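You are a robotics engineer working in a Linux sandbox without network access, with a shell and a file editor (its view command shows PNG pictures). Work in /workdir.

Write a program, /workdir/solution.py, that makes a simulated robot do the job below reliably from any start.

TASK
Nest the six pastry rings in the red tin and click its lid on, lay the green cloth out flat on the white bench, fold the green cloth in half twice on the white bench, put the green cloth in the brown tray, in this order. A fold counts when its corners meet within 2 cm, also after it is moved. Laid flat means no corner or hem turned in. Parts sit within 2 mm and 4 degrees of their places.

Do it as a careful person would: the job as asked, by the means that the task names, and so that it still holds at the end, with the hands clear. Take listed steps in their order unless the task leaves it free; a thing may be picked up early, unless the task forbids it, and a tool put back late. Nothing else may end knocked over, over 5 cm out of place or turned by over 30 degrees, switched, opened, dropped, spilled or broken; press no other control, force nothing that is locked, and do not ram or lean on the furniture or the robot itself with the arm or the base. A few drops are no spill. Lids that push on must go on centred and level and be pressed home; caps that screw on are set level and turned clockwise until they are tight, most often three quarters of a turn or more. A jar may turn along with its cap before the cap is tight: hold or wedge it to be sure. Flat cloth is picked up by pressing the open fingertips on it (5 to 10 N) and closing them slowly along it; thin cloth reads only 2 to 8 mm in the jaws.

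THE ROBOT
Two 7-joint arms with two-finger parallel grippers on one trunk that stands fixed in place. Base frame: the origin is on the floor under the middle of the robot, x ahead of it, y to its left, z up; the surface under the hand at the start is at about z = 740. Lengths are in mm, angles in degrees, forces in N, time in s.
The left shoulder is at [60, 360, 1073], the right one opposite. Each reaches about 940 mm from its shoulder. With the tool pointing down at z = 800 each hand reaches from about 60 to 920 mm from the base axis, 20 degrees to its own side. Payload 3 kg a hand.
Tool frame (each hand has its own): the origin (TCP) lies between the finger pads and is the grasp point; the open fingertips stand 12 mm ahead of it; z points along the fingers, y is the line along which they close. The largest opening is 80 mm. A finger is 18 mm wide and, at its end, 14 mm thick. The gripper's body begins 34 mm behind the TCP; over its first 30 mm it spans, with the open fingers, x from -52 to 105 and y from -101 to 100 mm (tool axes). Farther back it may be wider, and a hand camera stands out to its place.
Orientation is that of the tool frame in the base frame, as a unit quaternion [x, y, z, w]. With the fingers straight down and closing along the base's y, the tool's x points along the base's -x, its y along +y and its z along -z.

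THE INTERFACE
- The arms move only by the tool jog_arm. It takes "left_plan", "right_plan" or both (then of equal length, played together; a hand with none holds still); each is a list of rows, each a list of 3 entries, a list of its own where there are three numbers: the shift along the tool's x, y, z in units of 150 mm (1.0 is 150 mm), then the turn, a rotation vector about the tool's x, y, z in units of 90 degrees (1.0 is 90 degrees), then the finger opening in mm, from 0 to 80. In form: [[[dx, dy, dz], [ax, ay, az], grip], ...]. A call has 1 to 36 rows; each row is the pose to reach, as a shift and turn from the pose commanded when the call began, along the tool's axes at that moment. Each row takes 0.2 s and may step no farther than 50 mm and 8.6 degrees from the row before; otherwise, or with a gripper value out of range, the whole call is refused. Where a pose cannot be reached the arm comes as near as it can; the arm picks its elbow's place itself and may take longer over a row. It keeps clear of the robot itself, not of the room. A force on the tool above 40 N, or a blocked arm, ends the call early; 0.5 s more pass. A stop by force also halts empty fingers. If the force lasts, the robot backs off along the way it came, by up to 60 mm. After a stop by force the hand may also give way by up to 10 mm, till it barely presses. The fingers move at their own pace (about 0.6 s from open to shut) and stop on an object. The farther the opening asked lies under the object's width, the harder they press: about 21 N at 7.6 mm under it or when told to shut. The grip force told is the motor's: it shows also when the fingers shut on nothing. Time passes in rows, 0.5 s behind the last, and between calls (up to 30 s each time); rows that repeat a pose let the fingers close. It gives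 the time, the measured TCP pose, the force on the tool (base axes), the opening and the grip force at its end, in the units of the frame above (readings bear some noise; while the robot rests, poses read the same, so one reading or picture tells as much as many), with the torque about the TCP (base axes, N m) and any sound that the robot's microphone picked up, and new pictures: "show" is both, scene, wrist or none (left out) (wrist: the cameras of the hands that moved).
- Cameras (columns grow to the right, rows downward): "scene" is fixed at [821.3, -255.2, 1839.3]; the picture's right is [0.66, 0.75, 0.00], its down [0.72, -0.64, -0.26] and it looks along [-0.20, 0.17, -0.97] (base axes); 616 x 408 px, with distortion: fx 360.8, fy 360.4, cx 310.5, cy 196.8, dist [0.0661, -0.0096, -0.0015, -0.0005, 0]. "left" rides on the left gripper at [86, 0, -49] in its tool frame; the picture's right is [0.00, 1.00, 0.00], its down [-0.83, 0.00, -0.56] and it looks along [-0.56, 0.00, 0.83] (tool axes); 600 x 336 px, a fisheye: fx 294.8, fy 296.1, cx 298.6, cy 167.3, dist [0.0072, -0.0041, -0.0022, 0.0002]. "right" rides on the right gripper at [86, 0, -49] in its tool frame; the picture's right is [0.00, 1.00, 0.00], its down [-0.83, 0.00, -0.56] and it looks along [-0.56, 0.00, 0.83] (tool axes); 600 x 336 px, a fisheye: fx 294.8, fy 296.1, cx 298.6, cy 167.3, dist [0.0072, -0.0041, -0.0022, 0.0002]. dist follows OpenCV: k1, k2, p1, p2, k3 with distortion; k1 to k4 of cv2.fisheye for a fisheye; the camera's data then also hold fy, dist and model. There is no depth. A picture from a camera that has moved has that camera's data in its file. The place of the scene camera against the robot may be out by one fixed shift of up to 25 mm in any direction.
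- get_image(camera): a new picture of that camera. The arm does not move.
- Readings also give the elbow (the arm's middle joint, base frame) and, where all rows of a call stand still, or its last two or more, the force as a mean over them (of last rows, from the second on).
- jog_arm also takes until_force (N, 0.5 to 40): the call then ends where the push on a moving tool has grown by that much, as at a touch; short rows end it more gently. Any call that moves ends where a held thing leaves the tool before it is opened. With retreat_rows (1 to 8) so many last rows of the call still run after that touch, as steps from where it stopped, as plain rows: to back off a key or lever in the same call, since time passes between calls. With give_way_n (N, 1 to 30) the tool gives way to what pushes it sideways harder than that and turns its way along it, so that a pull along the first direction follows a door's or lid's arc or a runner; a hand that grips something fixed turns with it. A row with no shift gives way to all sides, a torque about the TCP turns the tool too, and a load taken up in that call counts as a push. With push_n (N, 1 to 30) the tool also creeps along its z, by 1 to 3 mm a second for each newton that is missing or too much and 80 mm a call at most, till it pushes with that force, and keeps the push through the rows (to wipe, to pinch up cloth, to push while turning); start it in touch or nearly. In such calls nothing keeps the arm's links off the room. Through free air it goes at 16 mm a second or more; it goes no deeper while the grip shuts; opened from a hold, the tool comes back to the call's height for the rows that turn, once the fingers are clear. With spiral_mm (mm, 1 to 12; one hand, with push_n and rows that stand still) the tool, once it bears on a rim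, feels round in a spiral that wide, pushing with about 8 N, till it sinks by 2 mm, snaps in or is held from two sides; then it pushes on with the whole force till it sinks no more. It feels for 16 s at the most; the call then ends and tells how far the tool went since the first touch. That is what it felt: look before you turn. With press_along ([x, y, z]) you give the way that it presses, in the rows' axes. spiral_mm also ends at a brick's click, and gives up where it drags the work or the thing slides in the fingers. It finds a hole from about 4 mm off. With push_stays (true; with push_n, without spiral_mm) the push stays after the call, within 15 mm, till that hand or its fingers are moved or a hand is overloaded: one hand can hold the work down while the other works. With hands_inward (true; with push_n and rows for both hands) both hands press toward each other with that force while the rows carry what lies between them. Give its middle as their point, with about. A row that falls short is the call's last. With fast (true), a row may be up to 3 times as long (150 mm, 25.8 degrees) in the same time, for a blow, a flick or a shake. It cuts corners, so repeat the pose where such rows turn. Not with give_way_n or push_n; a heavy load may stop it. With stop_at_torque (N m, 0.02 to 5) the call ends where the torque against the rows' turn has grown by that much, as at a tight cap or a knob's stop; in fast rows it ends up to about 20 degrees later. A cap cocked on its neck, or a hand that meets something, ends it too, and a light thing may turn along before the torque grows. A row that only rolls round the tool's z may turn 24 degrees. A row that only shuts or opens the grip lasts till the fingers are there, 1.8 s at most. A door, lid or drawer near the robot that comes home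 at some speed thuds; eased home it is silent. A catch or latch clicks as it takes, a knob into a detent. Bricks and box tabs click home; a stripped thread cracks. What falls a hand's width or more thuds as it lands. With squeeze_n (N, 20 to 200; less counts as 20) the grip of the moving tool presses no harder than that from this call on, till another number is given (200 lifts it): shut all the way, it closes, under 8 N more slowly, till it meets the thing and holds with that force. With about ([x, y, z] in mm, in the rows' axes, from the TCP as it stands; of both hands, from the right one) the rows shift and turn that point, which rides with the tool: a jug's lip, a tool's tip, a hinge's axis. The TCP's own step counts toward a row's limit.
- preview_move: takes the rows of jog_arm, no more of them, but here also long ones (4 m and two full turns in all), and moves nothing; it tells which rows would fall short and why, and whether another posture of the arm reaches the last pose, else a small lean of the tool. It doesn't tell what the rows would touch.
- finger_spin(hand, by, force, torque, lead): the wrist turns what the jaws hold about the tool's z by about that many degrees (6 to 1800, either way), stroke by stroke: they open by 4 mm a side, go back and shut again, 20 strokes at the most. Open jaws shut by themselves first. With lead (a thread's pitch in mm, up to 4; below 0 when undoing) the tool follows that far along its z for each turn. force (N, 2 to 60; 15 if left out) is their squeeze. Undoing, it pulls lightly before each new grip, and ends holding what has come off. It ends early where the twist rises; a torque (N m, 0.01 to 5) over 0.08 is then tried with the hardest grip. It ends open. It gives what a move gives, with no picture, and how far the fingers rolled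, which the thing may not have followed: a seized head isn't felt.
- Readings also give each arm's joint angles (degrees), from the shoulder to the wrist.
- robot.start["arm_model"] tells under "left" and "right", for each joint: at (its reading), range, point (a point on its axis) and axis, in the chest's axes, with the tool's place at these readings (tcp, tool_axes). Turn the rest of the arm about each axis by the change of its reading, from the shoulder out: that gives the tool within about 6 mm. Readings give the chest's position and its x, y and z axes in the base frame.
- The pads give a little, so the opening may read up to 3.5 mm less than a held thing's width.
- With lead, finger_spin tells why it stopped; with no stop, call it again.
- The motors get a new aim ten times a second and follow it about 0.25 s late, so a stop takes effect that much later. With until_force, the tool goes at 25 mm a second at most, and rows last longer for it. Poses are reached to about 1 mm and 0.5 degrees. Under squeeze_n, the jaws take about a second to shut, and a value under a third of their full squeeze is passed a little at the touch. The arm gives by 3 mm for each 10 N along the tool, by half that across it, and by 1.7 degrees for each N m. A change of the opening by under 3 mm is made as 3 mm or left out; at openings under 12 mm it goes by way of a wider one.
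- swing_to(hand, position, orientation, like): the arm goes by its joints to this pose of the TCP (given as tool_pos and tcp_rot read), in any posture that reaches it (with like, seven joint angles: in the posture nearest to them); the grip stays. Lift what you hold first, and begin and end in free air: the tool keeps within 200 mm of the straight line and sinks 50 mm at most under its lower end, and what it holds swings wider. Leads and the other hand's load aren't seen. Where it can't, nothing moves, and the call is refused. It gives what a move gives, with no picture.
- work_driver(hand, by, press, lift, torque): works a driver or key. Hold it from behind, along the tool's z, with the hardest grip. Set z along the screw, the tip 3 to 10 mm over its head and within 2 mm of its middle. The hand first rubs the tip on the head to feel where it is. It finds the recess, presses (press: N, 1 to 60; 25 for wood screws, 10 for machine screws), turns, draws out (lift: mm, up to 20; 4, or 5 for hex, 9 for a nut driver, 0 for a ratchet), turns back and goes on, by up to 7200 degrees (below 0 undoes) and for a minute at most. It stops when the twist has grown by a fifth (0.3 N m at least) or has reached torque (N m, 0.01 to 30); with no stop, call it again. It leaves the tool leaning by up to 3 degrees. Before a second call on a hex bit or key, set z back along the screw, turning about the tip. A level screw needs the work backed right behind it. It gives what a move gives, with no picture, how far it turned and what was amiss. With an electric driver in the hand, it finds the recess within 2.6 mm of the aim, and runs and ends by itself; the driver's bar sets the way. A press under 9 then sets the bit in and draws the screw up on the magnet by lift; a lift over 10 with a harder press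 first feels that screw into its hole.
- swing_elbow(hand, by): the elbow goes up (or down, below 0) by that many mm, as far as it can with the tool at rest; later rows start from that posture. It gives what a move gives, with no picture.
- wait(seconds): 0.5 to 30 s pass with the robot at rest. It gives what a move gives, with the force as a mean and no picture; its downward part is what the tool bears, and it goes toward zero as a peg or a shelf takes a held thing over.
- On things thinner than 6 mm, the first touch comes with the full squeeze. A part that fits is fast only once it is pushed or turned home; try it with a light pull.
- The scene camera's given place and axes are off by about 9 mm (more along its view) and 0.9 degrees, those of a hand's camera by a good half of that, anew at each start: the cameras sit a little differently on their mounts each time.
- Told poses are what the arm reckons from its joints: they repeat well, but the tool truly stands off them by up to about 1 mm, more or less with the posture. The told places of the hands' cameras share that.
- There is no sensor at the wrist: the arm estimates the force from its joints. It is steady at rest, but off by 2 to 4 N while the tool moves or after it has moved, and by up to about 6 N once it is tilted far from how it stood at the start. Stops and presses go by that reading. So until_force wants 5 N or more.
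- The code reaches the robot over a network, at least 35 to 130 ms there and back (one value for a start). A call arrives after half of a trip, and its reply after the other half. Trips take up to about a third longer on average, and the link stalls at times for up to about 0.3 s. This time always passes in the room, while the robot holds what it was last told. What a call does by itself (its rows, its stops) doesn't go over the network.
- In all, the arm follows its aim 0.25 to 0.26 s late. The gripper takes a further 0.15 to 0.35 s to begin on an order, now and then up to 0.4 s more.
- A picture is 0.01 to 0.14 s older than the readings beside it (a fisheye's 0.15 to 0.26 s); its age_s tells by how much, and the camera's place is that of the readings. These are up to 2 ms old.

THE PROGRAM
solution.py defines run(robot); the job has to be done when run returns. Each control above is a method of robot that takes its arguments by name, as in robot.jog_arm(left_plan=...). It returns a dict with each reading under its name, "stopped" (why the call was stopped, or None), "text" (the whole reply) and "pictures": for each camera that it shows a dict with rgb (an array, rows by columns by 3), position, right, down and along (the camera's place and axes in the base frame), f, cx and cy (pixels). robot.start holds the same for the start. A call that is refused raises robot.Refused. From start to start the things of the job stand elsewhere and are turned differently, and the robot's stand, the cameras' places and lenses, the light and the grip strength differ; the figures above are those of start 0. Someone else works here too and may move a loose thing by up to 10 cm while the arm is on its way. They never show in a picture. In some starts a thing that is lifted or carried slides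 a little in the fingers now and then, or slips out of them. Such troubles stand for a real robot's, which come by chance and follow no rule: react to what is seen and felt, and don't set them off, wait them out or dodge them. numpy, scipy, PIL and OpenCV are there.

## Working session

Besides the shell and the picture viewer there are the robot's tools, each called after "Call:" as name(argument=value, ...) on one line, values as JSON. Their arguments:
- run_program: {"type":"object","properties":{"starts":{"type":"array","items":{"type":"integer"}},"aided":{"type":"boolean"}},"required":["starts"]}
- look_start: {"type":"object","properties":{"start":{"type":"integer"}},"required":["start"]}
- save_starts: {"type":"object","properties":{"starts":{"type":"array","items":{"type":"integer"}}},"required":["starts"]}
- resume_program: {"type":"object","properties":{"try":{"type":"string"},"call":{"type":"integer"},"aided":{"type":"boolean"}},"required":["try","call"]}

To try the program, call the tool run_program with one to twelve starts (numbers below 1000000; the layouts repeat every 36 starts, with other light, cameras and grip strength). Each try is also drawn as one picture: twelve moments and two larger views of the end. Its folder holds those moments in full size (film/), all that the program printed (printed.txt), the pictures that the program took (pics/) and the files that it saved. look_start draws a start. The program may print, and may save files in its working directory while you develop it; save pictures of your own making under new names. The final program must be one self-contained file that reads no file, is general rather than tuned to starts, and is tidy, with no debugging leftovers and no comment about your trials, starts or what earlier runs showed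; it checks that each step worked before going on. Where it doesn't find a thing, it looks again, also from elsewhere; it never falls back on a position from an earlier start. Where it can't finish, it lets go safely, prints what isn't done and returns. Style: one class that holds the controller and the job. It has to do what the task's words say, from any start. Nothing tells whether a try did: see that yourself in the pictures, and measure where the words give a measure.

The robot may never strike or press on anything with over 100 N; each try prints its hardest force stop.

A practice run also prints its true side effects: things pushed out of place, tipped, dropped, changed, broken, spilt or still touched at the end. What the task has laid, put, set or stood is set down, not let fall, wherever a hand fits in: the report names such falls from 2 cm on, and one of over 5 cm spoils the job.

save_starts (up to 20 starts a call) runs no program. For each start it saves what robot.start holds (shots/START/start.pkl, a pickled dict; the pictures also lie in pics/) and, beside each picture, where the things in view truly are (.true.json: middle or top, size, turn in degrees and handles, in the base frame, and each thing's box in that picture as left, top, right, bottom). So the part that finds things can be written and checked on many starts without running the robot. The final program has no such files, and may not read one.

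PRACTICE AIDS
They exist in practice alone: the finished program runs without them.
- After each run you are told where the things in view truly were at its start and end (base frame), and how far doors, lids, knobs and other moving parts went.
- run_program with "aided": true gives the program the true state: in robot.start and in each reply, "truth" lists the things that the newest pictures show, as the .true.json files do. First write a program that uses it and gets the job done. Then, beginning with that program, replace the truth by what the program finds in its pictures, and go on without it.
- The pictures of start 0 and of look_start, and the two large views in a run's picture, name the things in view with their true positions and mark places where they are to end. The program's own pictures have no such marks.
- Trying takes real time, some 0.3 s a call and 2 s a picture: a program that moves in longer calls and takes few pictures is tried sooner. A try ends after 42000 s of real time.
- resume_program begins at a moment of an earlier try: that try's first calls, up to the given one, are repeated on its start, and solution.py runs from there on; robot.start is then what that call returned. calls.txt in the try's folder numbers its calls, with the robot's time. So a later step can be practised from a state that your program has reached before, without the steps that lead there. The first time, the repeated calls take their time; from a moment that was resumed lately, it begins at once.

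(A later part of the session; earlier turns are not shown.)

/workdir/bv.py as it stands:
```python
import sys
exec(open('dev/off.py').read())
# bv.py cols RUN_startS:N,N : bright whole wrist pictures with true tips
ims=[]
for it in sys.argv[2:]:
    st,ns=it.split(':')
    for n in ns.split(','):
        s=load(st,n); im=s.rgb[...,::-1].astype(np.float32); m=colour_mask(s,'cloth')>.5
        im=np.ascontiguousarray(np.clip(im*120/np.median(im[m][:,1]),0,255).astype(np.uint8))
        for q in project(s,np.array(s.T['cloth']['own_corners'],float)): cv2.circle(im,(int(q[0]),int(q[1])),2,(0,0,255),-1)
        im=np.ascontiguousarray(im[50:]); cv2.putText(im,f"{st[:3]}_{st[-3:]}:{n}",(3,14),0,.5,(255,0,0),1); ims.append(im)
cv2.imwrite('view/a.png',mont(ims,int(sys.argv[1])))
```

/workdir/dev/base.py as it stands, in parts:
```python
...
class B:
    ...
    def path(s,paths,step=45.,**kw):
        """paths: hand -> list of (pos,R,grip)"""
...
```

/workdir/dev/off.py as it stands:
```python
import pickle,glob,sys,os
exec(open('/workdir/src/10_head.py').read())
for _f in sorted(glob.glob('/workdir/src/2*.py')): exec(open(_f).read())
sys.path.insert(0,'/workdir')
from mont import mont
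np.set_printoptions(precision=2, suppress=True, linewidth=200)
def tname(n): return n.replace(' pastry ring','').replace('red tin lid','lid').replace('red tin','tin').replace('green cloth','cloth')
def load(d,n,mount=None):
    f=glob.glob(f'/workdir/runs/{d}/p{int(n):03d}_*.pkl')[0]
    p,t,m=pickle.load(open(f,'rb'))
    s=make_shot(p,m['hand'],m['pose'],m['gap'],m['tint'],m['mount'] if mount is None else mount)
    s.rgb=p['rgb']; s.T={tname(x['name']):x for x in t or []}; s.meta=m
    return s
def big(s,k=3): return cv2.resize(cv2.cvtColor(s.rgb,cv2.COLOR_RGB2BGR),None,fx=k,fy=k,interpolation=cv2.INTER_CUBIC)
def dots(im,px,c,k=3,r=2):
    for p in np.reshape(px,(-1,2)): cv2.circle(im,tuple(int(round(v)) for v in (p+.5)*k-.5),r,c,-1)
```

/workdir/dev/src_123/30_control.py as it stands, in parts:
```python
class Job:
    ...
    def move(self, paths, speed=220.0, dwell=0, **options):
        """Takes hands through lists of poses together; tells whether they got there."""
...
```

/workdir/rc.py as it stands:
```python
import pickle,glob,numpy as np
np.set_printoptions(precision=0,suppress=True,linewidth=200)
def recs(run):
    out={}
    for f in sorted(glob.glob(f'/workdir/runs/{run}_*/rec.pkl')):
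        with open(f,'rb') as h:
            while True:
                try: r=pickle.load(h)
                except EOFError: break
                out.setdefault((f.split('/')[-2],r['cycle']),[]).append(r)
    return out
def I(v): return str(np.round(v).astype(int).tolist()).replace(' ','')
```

View /workdir/view/a.png

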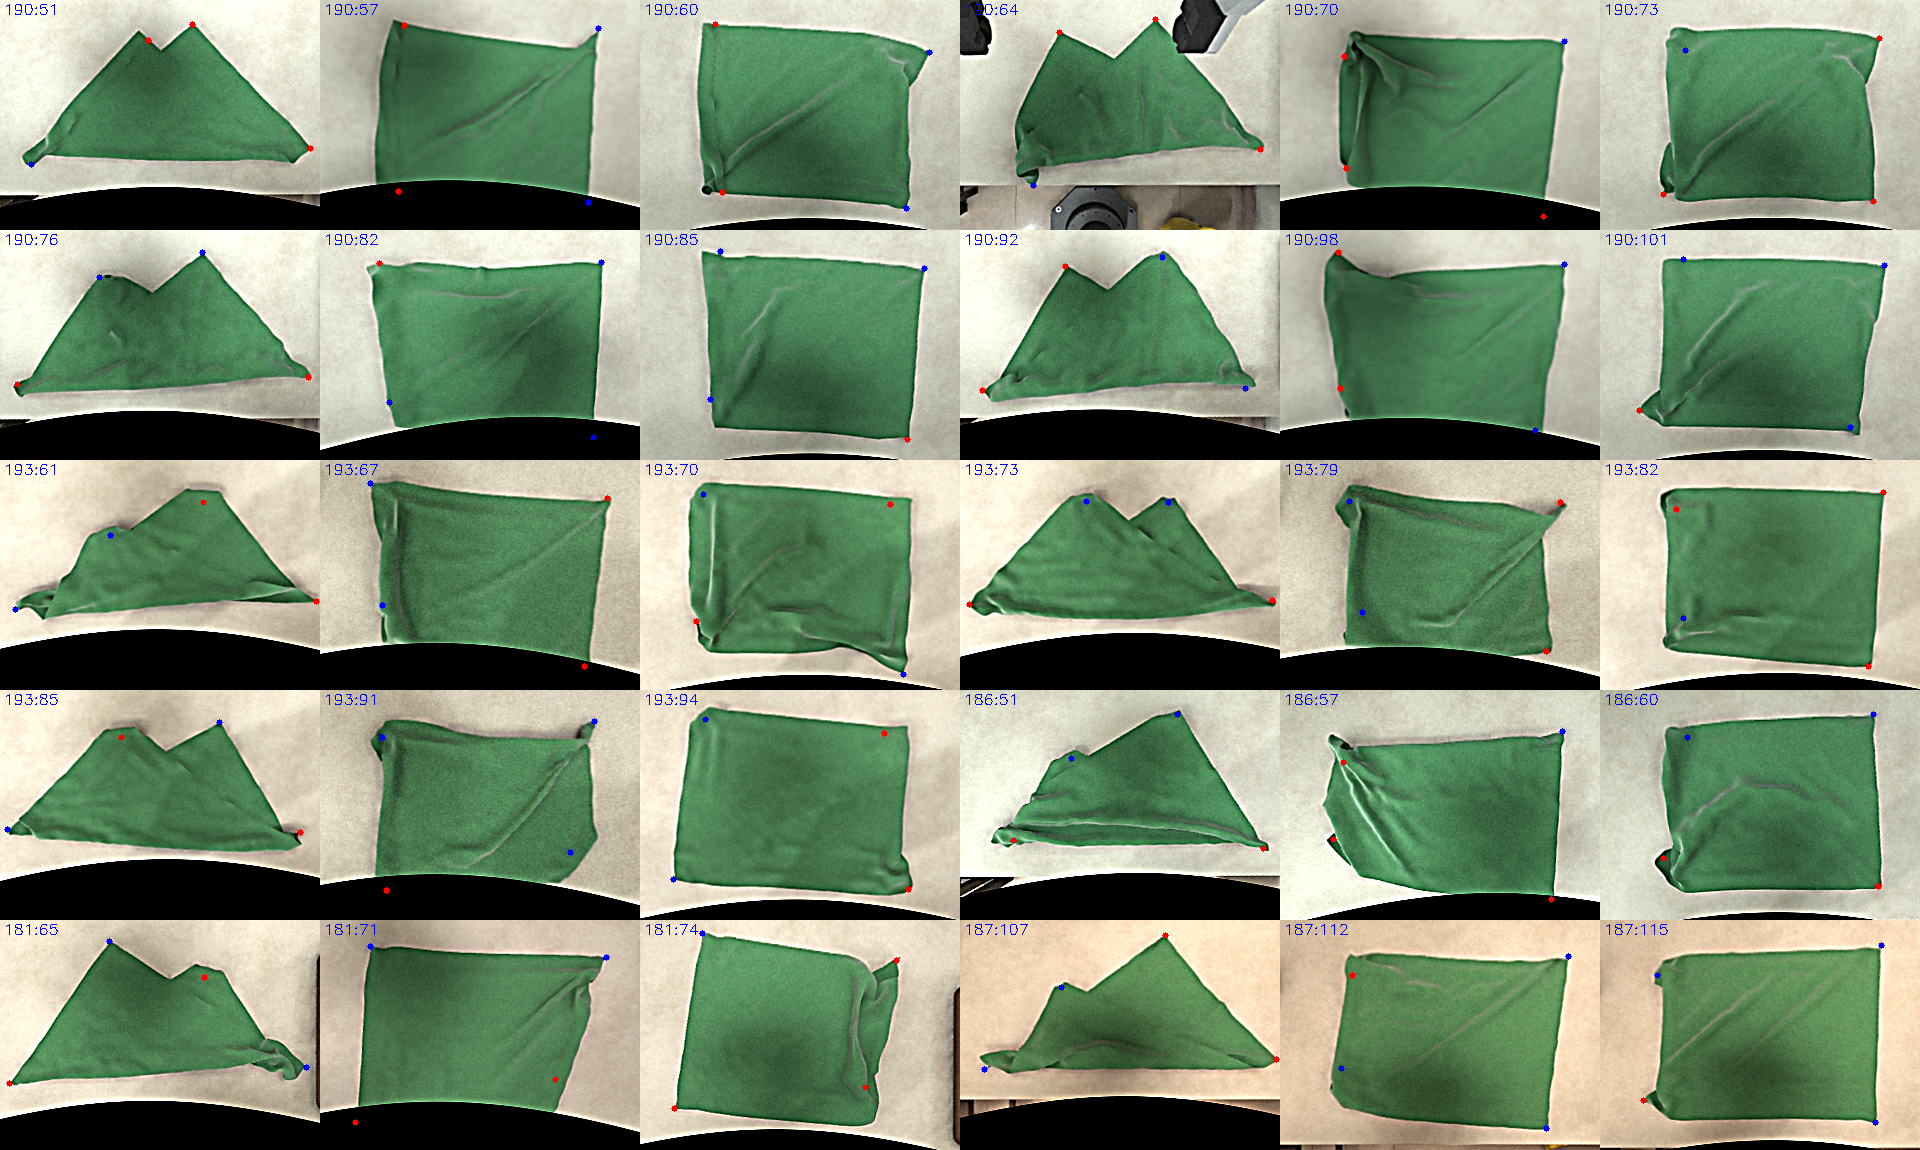

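```bash
cd /workdir; grep -l "shake(" dev/*.py; grep -n "squeeze_n" src/*.py
```

```text
dev/cd.py
```

```bash
cd /workdir && cat > /tmp/p.py <<'EOF'
import sys; sys.path.insert(0,'/workdir')
from rc import *
A=[]
print('frame: (outward, onward[,z]); base err | taken err,z | final-top minus aim | base move(drag->end), z0 z1 | result')
for k,rs in recs('123').items():
    g=lambda kind:[r for r in rs if r['kind']==kind and r.get('number')==0]
    if not g('folded'): continue
    u=g('folded')[0]['onward']; fo,pi,dr,la,re,en=[g(x)[0] for x in ('follow','pinched','dragged','landed','released','folded')]; i1=g('ironed')[0]
    for h,b,t,sg in (('left','L','T',1),('right','l','t',-1)):
        o=sg*np.array([-u[1],u[0]]); M=np.array([o,u]); f=lambda v:M@v[:2]
        be=f(dr['stacks'][h][0]-dr['true'][b]); te=f(fo['stacks'][h][0]-fo['true'][t])
        rel=f(fo['true'][t]-pi['poses'][h][:3])*[1,-1]   # true tip relative to hand, mirrored
        pred=f(la['poses'][h])+rel-f(la['true'][b]); res=f(en['true'][t]-en['true'][b])
        A.append(np.r_[be,te,pred,res-pred,res])
        print(k[0][-3:],k[1],t,'be',I(be),'te',I(te),f"z{fo['true'][t][2]-740:.0f}",'rel',I(rel),'pred',I(pred),'res-pred',I(res-pred),'res',I(res),f"z{en['true'][t][2]-740:.0f}",'iron1',I(f(i1['true'][t]-i1['true'][b])),'bmove',I(f(la['true'][b]-dr['true'][b])),I(f(en['true'][b]-la['true'][b])),f"z{la['true'][b][2]-740:.0f}>{en['true'][b][2]-740:.0f}",
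          f"B {np.linalg.norm(fo['true']['T']-fo['true']['t']):.0f}>{np.linalg.norm(en['true']['T']-en['true']['t']):.0f}" if sg>0 else f"b {np.linalg.norm(fo['true']['L']-fo['true']['l']):.0f}>{np.linalg.norm(la['true']['L']-la['true']['l']):.0f}>{np.linalg.norm(en['true']['L']-en['true']['l']):.0f}")
A=np.array(A)
for i in (0,1): print(np.median(A[i::2],0).round(1).tolist(),A[i::2].std(0).round(1).tolist())
EOF
python3 /tmp/p.py
```

```text
frame: (outward, onward[,z]); base err | taken err,z | final-top minus aim | base move(drag->end), z0 z1 | result
180 1 T be [7,1] te [2,3] z1 rel [22,88] pred [8,-4] res-pred [-25,-9] res [-17,-13] z9 iron1 [-25,-55] bmove [1,3] [-5,-1] z1>1 B 348>300
180 1 t be [-4,3] te [-1,-1] z4 rel [21,86] pred [-9,-1] res-pred [-29,5] res [-38,3] z18 iron1 [-27,-25] bmove [0,0] [10,-8] z1>1 b 352>350>355
180 2 T be [2,3] te [-2,-1] z9 rel [25,84] pred [10,-3] res-pred [-8,-1] res [2,-4] z6 iron1 [-1,-4] bmove [0,0] [3,-9] z5>7 B 347>350
180 2 t be [0,0] te [-1,-3] z10 rel [20,84] pred [-4,-10] res-pred [-1,1] res [-4,-9] z6 iron1 [-6,-9] bmove [0,4] [7,8] z17>6 b 344>342>353
181 1 T be [2,2] te [-1,3] z1 rel [23,87] pred [0,0] res-pred [-2,4] res [-2,4] z9 iron1 [-6,-52] bmove [1,0] [4,-4] z10>8 B 333>344
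181 1 t be [1,1] te [2,-4] z1 rel [19,83] pred [-14,-15] res-pred [6,1] res [-8,-14] z21 iron1 [-5,-69] bmove [1,7] [1,3] z1>2 b 348>349>354
183 1 T be [1,3] te [-2,0] z7 rel [25,86] pred [5,3] res-pred [-16,-21] res [-11,-18] z13 iron1 [-5,-57] bmove [0,-3] [-5,18] z10>10 B 331>335
183 1 t be [4,3] te [8,-12] z1 rel [13,74] pred [-15,-21] res-pred [14,18] res [-1,-3] z17 iron1 [3,-77] bmove [1,8] [11,5] z3>1 b 343>341>347
186 1 T be [2,5] te [-2,-2] z12 rel [26,82] pred [12,-9] res-pred [-1,13] res [11,4] z5 iron1 [11,-54] bmove [-3,7] [5,-3] z10>2 B 346>342
186 1 t be [3,5] te [0,2] z1 rel [21,88] pred [-2,2] res-pred [-13,11] res [-16,13] z19 iron1 [-10,-45] bmove [1,0] [3,-1] z18>17 b 343>338>346
187 1 T be [-2,-2] te [0,1] z1 rel [23,88] pred [10,-22] res-pred [-8,10] res [2,-12] z22 iron1 [7,-79] bmove [-5,17] [4,-2] z1>1 B 352>341
187 1 t be [4,0] te [-2,-1] z9 rel [23,86] pred [1,-4] res-pred [-15,13] res [-14,9] z4 iron1 [-13,-50] bmove [2,-2] [5,-5] z2>1 b 347>342>352
188 1 T be [2,3] te [-1,-1] z9 rel [24,84] pred [10,-2] res-pred [-8,-12] res [2,-14] z6 iron1 [2,-13] bmove [0,0] [0,-3] z2>1 B 352>348
188 1 t be [0,-2] te [-1,2] z2 rel [22,90] pred [-3,-4] res-pred [-3,0] res [-6,-3] z7 iron1 [-8,-6] bmove [0,0] [5,-5] z1>1 b 350>347>352
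192 1 T be [-2,-4] te [1,1] z1 rel [22,86] pred [4,-9] res-pred [-15,9] res [-11,0] z12 iron1 [-2,-56] bmove [0,1] [2,-4] z5>3 B 347>344
192 1 t be [0,-1] te [-2,-3] z11 rel [22,84] pred [-3,-9] res-pred [2,12] res [-1,3] z5 iron1 [-3,-64] bmove [0,0] [5,0] z4>4 b 347>350>356
192 2 T be [1,-3] te [2,1] z1 rel [21,85] pred [5,-6] res-pred [-19,7] res [-14,0] z9 iron1 [-12,-41] bmove [0,0] [3,-4] z9>7 B 349>333
192 2 t be [3,-1] te [-1,-1] z6 rel [20,86] pred [-3,-8] res-pred [-4,0] res [-7,-8] z9 iron1 [-3,-70] bmove [2,2] [3,3] z10>7 b 351>348>354
195 1 T be [-3,2] te [-4,-3] z12 rel [27,81] pred [5,-4] res-pred [-6,-2] res [-1,-6] z9 iron1 [-6,-59] bmove [0,-1] [3,-6] z8>9 B 345>346
195 1 t be [3,0] te [-1,1] z1 rel [22,88] pred [-3,-15] res-pred [-2,4] res [-5,-11] z19 iron1 [4,-68] bmove [0,11] [3,-3] z5>4 b 346>346>352
195 2 T be [3,14] te [-2,-1] z10 rel [27,84] pred [7,12] res-pred [-6,12] res [1,24] z1 iron1 [6,-48] bmove [2,-4] [2,-1] z1>1 B 325>331
195 2 t be [3,1] te [10,-6] z29 rel [11,80] pred [-14,-21] res-pred [8,18] res [-6,-2] z8 iron1 [-6,-75] bmove [0,11] [2,5] z5>5 b 335>333>337
197 1 T be [1,-2] te [2,2] z1 rel [21,87] pred [6,-9] res-pred [-17,1] res [-11,-8] z16 iron1 [-8,-65] bmove [-1,5] [1,-4] z10>5 B 349>341
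197 1 t be [0,0] te [1,1] z1 rel [20,88] pred [-5,-5] res-pred [0,-5] res [-5,-10] z10 iron1 [1,-66] bmove [0,1] [6,-3] z2>1 b 352>350>356
199 1 T be [0,0] te [0,2] z1 rel [22,87] pred [-15,2] res-pred [-2,7] res [-17,9] z4 iron1 [-12,-47] bmove [2,-4] [-2,-3] z2>1 B 320>336
199 1 t be [4,0] te [-1,1] z2 rel [22,89] pred [-19,-8] res-pred [19,12] res [0,4] z11 iron1 [0,-57] bmove [0,3] [0,-3] z7>2 b 356>355>353
199 2 T be [-1,2] te [-3,0] z7 rel [27,84] pred [15,-6] res-pred [-3,3] res [12,-3] z3 iron1 [9,-7] bmove [-1,2] [8,-6] z3>1 B 350>334
199 2 t be [-3,-3] te [-2,-1] z6 rel [23,85] pred [0,-8] res-pred [-25,18] res [-26,10] z6 iron1 [-10,-73] bmove [0,0] [0,11] z2>1 b 333>337>346
[1.2, 1.9, -0.8, 0.9, 6.6, -4.1, -8.0, 3.5, -1.4, -3.3] [2.4, 4.2, 1.9, 1.9, 6.8, 7.4, 7.2, 9.4, 9.3, 10.5]
[1.9, 0.0, -0.7, -0.8, -3.5, -8.3, -1.6, 7.9, -5.8, -2.6] [2.5, 2.0, 3.6, 3.7, 6.1, 6.7, 13.2, 7.4, 10.2, 8.2]
```

```bash
cd /workdir && cat > /tmp/q.py <<'EOF'
import sys; sys.path.insert(0,'/workdir')
from rc import *
for k,rs in recs('123').items():
    g=lambda kind:[r for r in rs if r['kind']==kind and r.get('number')==1]
    if not g('folded'): continue
    u=g('folded')[0]['onward']; pl,fo,pi,la,re,en=[g(x)[0] for x in ('plan','follow','pinched','landed','released','folded')]; i1=g('ironed')[0]
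    M=np.array([u,[u[1],-u[0]]]); f=lambda v:M@v[:2]; m=lambda r,ns:np.mean([r['true'][n] for n in ns],0)
    print(k[0][-3:],k[1],'p',la['n'],'be',I(f(pl['base']['left'].mean(0)-m(pl,'LT'))),'te',I(f(fo['stacks']['left'].mean(0)-m(fo,'lt'))),'rel l',I(f(fo['true']['l']-pi['poses']['left'][:3])),'t',I(f(fo['true']['t']-pi['poses']['left'][:3])),
      'Lmove',*[I(f(r['true']['L']-pl['true']['L'])) for r in (pi,la,i1,en)],'\n     ',*[n+':'+''.join(I(np.r_[f(r['true'][n]-r['true']['L']),r['true'][n][2]-740]) for r in (la,i1,en)) for n in 'Ttl'])
EOF
python3 /tmp/q.py; python3 bv.py 3 123_start187:89,97 123_start192:91 123_start197:88,96 123_start195:93 123_start188:114,122 123_start186:111
```

```text
181 1 p 124 be [-3,2] te [-4,3] rel l [-84,24] t [-76,10] Lmove [-6,-2] [2,-4] [3,-3] [2,-2] 
      T:[-2,4,10][-1,3,8][-2,3,5] t:[-111,6,24][-46,-6,34][16,7,1] l:[-103,12,16][-56,7,12][1,8,13]
186 1 p 104 be [0,2] te [-6,7] rel l [-85,6] t [-70,20] Lmove [-5,1] [12,3] [10,2] [7,4] 
      T:[10,4,2][11,2,1][12,3,1] t:[-109,3,15][-7,4,5][-7,4,5] l:[-118,-11,16][-64,-21,26][2,-19,4]
187 1 p 90 be [3,-3] te [0,1] rel l [-88,18] t [-74,28] Lmove [-4,-4] [-4,-4] [-7,-4] [-11,-3] 
      T:[1,-13,22][7,-2,1][7,-1,1] t:[-91,-2,9][25,1,4][25,2,3] l:[-105,-14,8][-48,-13,10][25,-7,17]
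188 1 p 115 be [-1,0] te [-2,0] rel l [-83,24] t [-77,20] Lmove [-6,-1] [-2,0] [-2,-1] [-2,-1] 
      T:[2,-13,5][2,-12,4][3,-14,4] t:[-98,-8,10][6,-9,7][7,-10,7] l:[-113,-4,8][-53,-8,15][-2,-11,27]
192 1 p 92 be [2,0] te [3,0] rel l [-88,20] t [-87,23] Lmove [-6,0] [3,0] [3,-3] [1,-2] 
      T:[-9,-2,11][-6,-1,4][-6,-1,3] t:[-119,0,10][4,1,6][4,1,6] l:[-123,-2,9][-61,-9,26][-8,2,15]
192 2 p 146 be [3,1] te [-1,0] rel l [-85,24] t [-78,16] Lmove [-6,-1] [7,-4] [4,-3] [4,-1] 
      T:[-11,0,8][-5,-4,5][-4,-5,4] t:[-110,2,8][3,3,8][3,3,7] l:[-117,10,7][-61,6,15][0,8,14]
195 1 p 94 be [-3,2] te [-1,2] rel l [-84,25] t [-78,15] Lmove [-5,-1] [4,1] [2,4] [0,5] 
      T:[-1,-5,9][-1,-6,5][-1,-6,4] t:[-108,-6,12][3,-7,4][5,-7,3] l:[-121,0,10][-23,-9,25][-3,-7,15]
197 1 p 89 be [2,1] te [1,0] rel l [-86,24] t [-81,15] Lmove [-6,-1] [-1,-2] [-3,-2] [-3,-2] 
      T:[-12,-8,16][-11,-3,7][-11,-3,3] t:[-104,-9,13][-64,-15,11][32,-12,1] l:[-119,-4,14][-54,-4,16][10,-2,5]
199 1 p 91 be [4,0] te [-2,-1] rel l [-84,19] t [-84,23] Lmove [-4,-2] [6,-4] [2,-3] [-1,0] 
      T:[-16,10,4][-14,8,7][-14,7,4] t:[-130,9,11][-48,3,33][-1,12,3] l:[-140,5,12][-72,2,16][-18,10,16]
```

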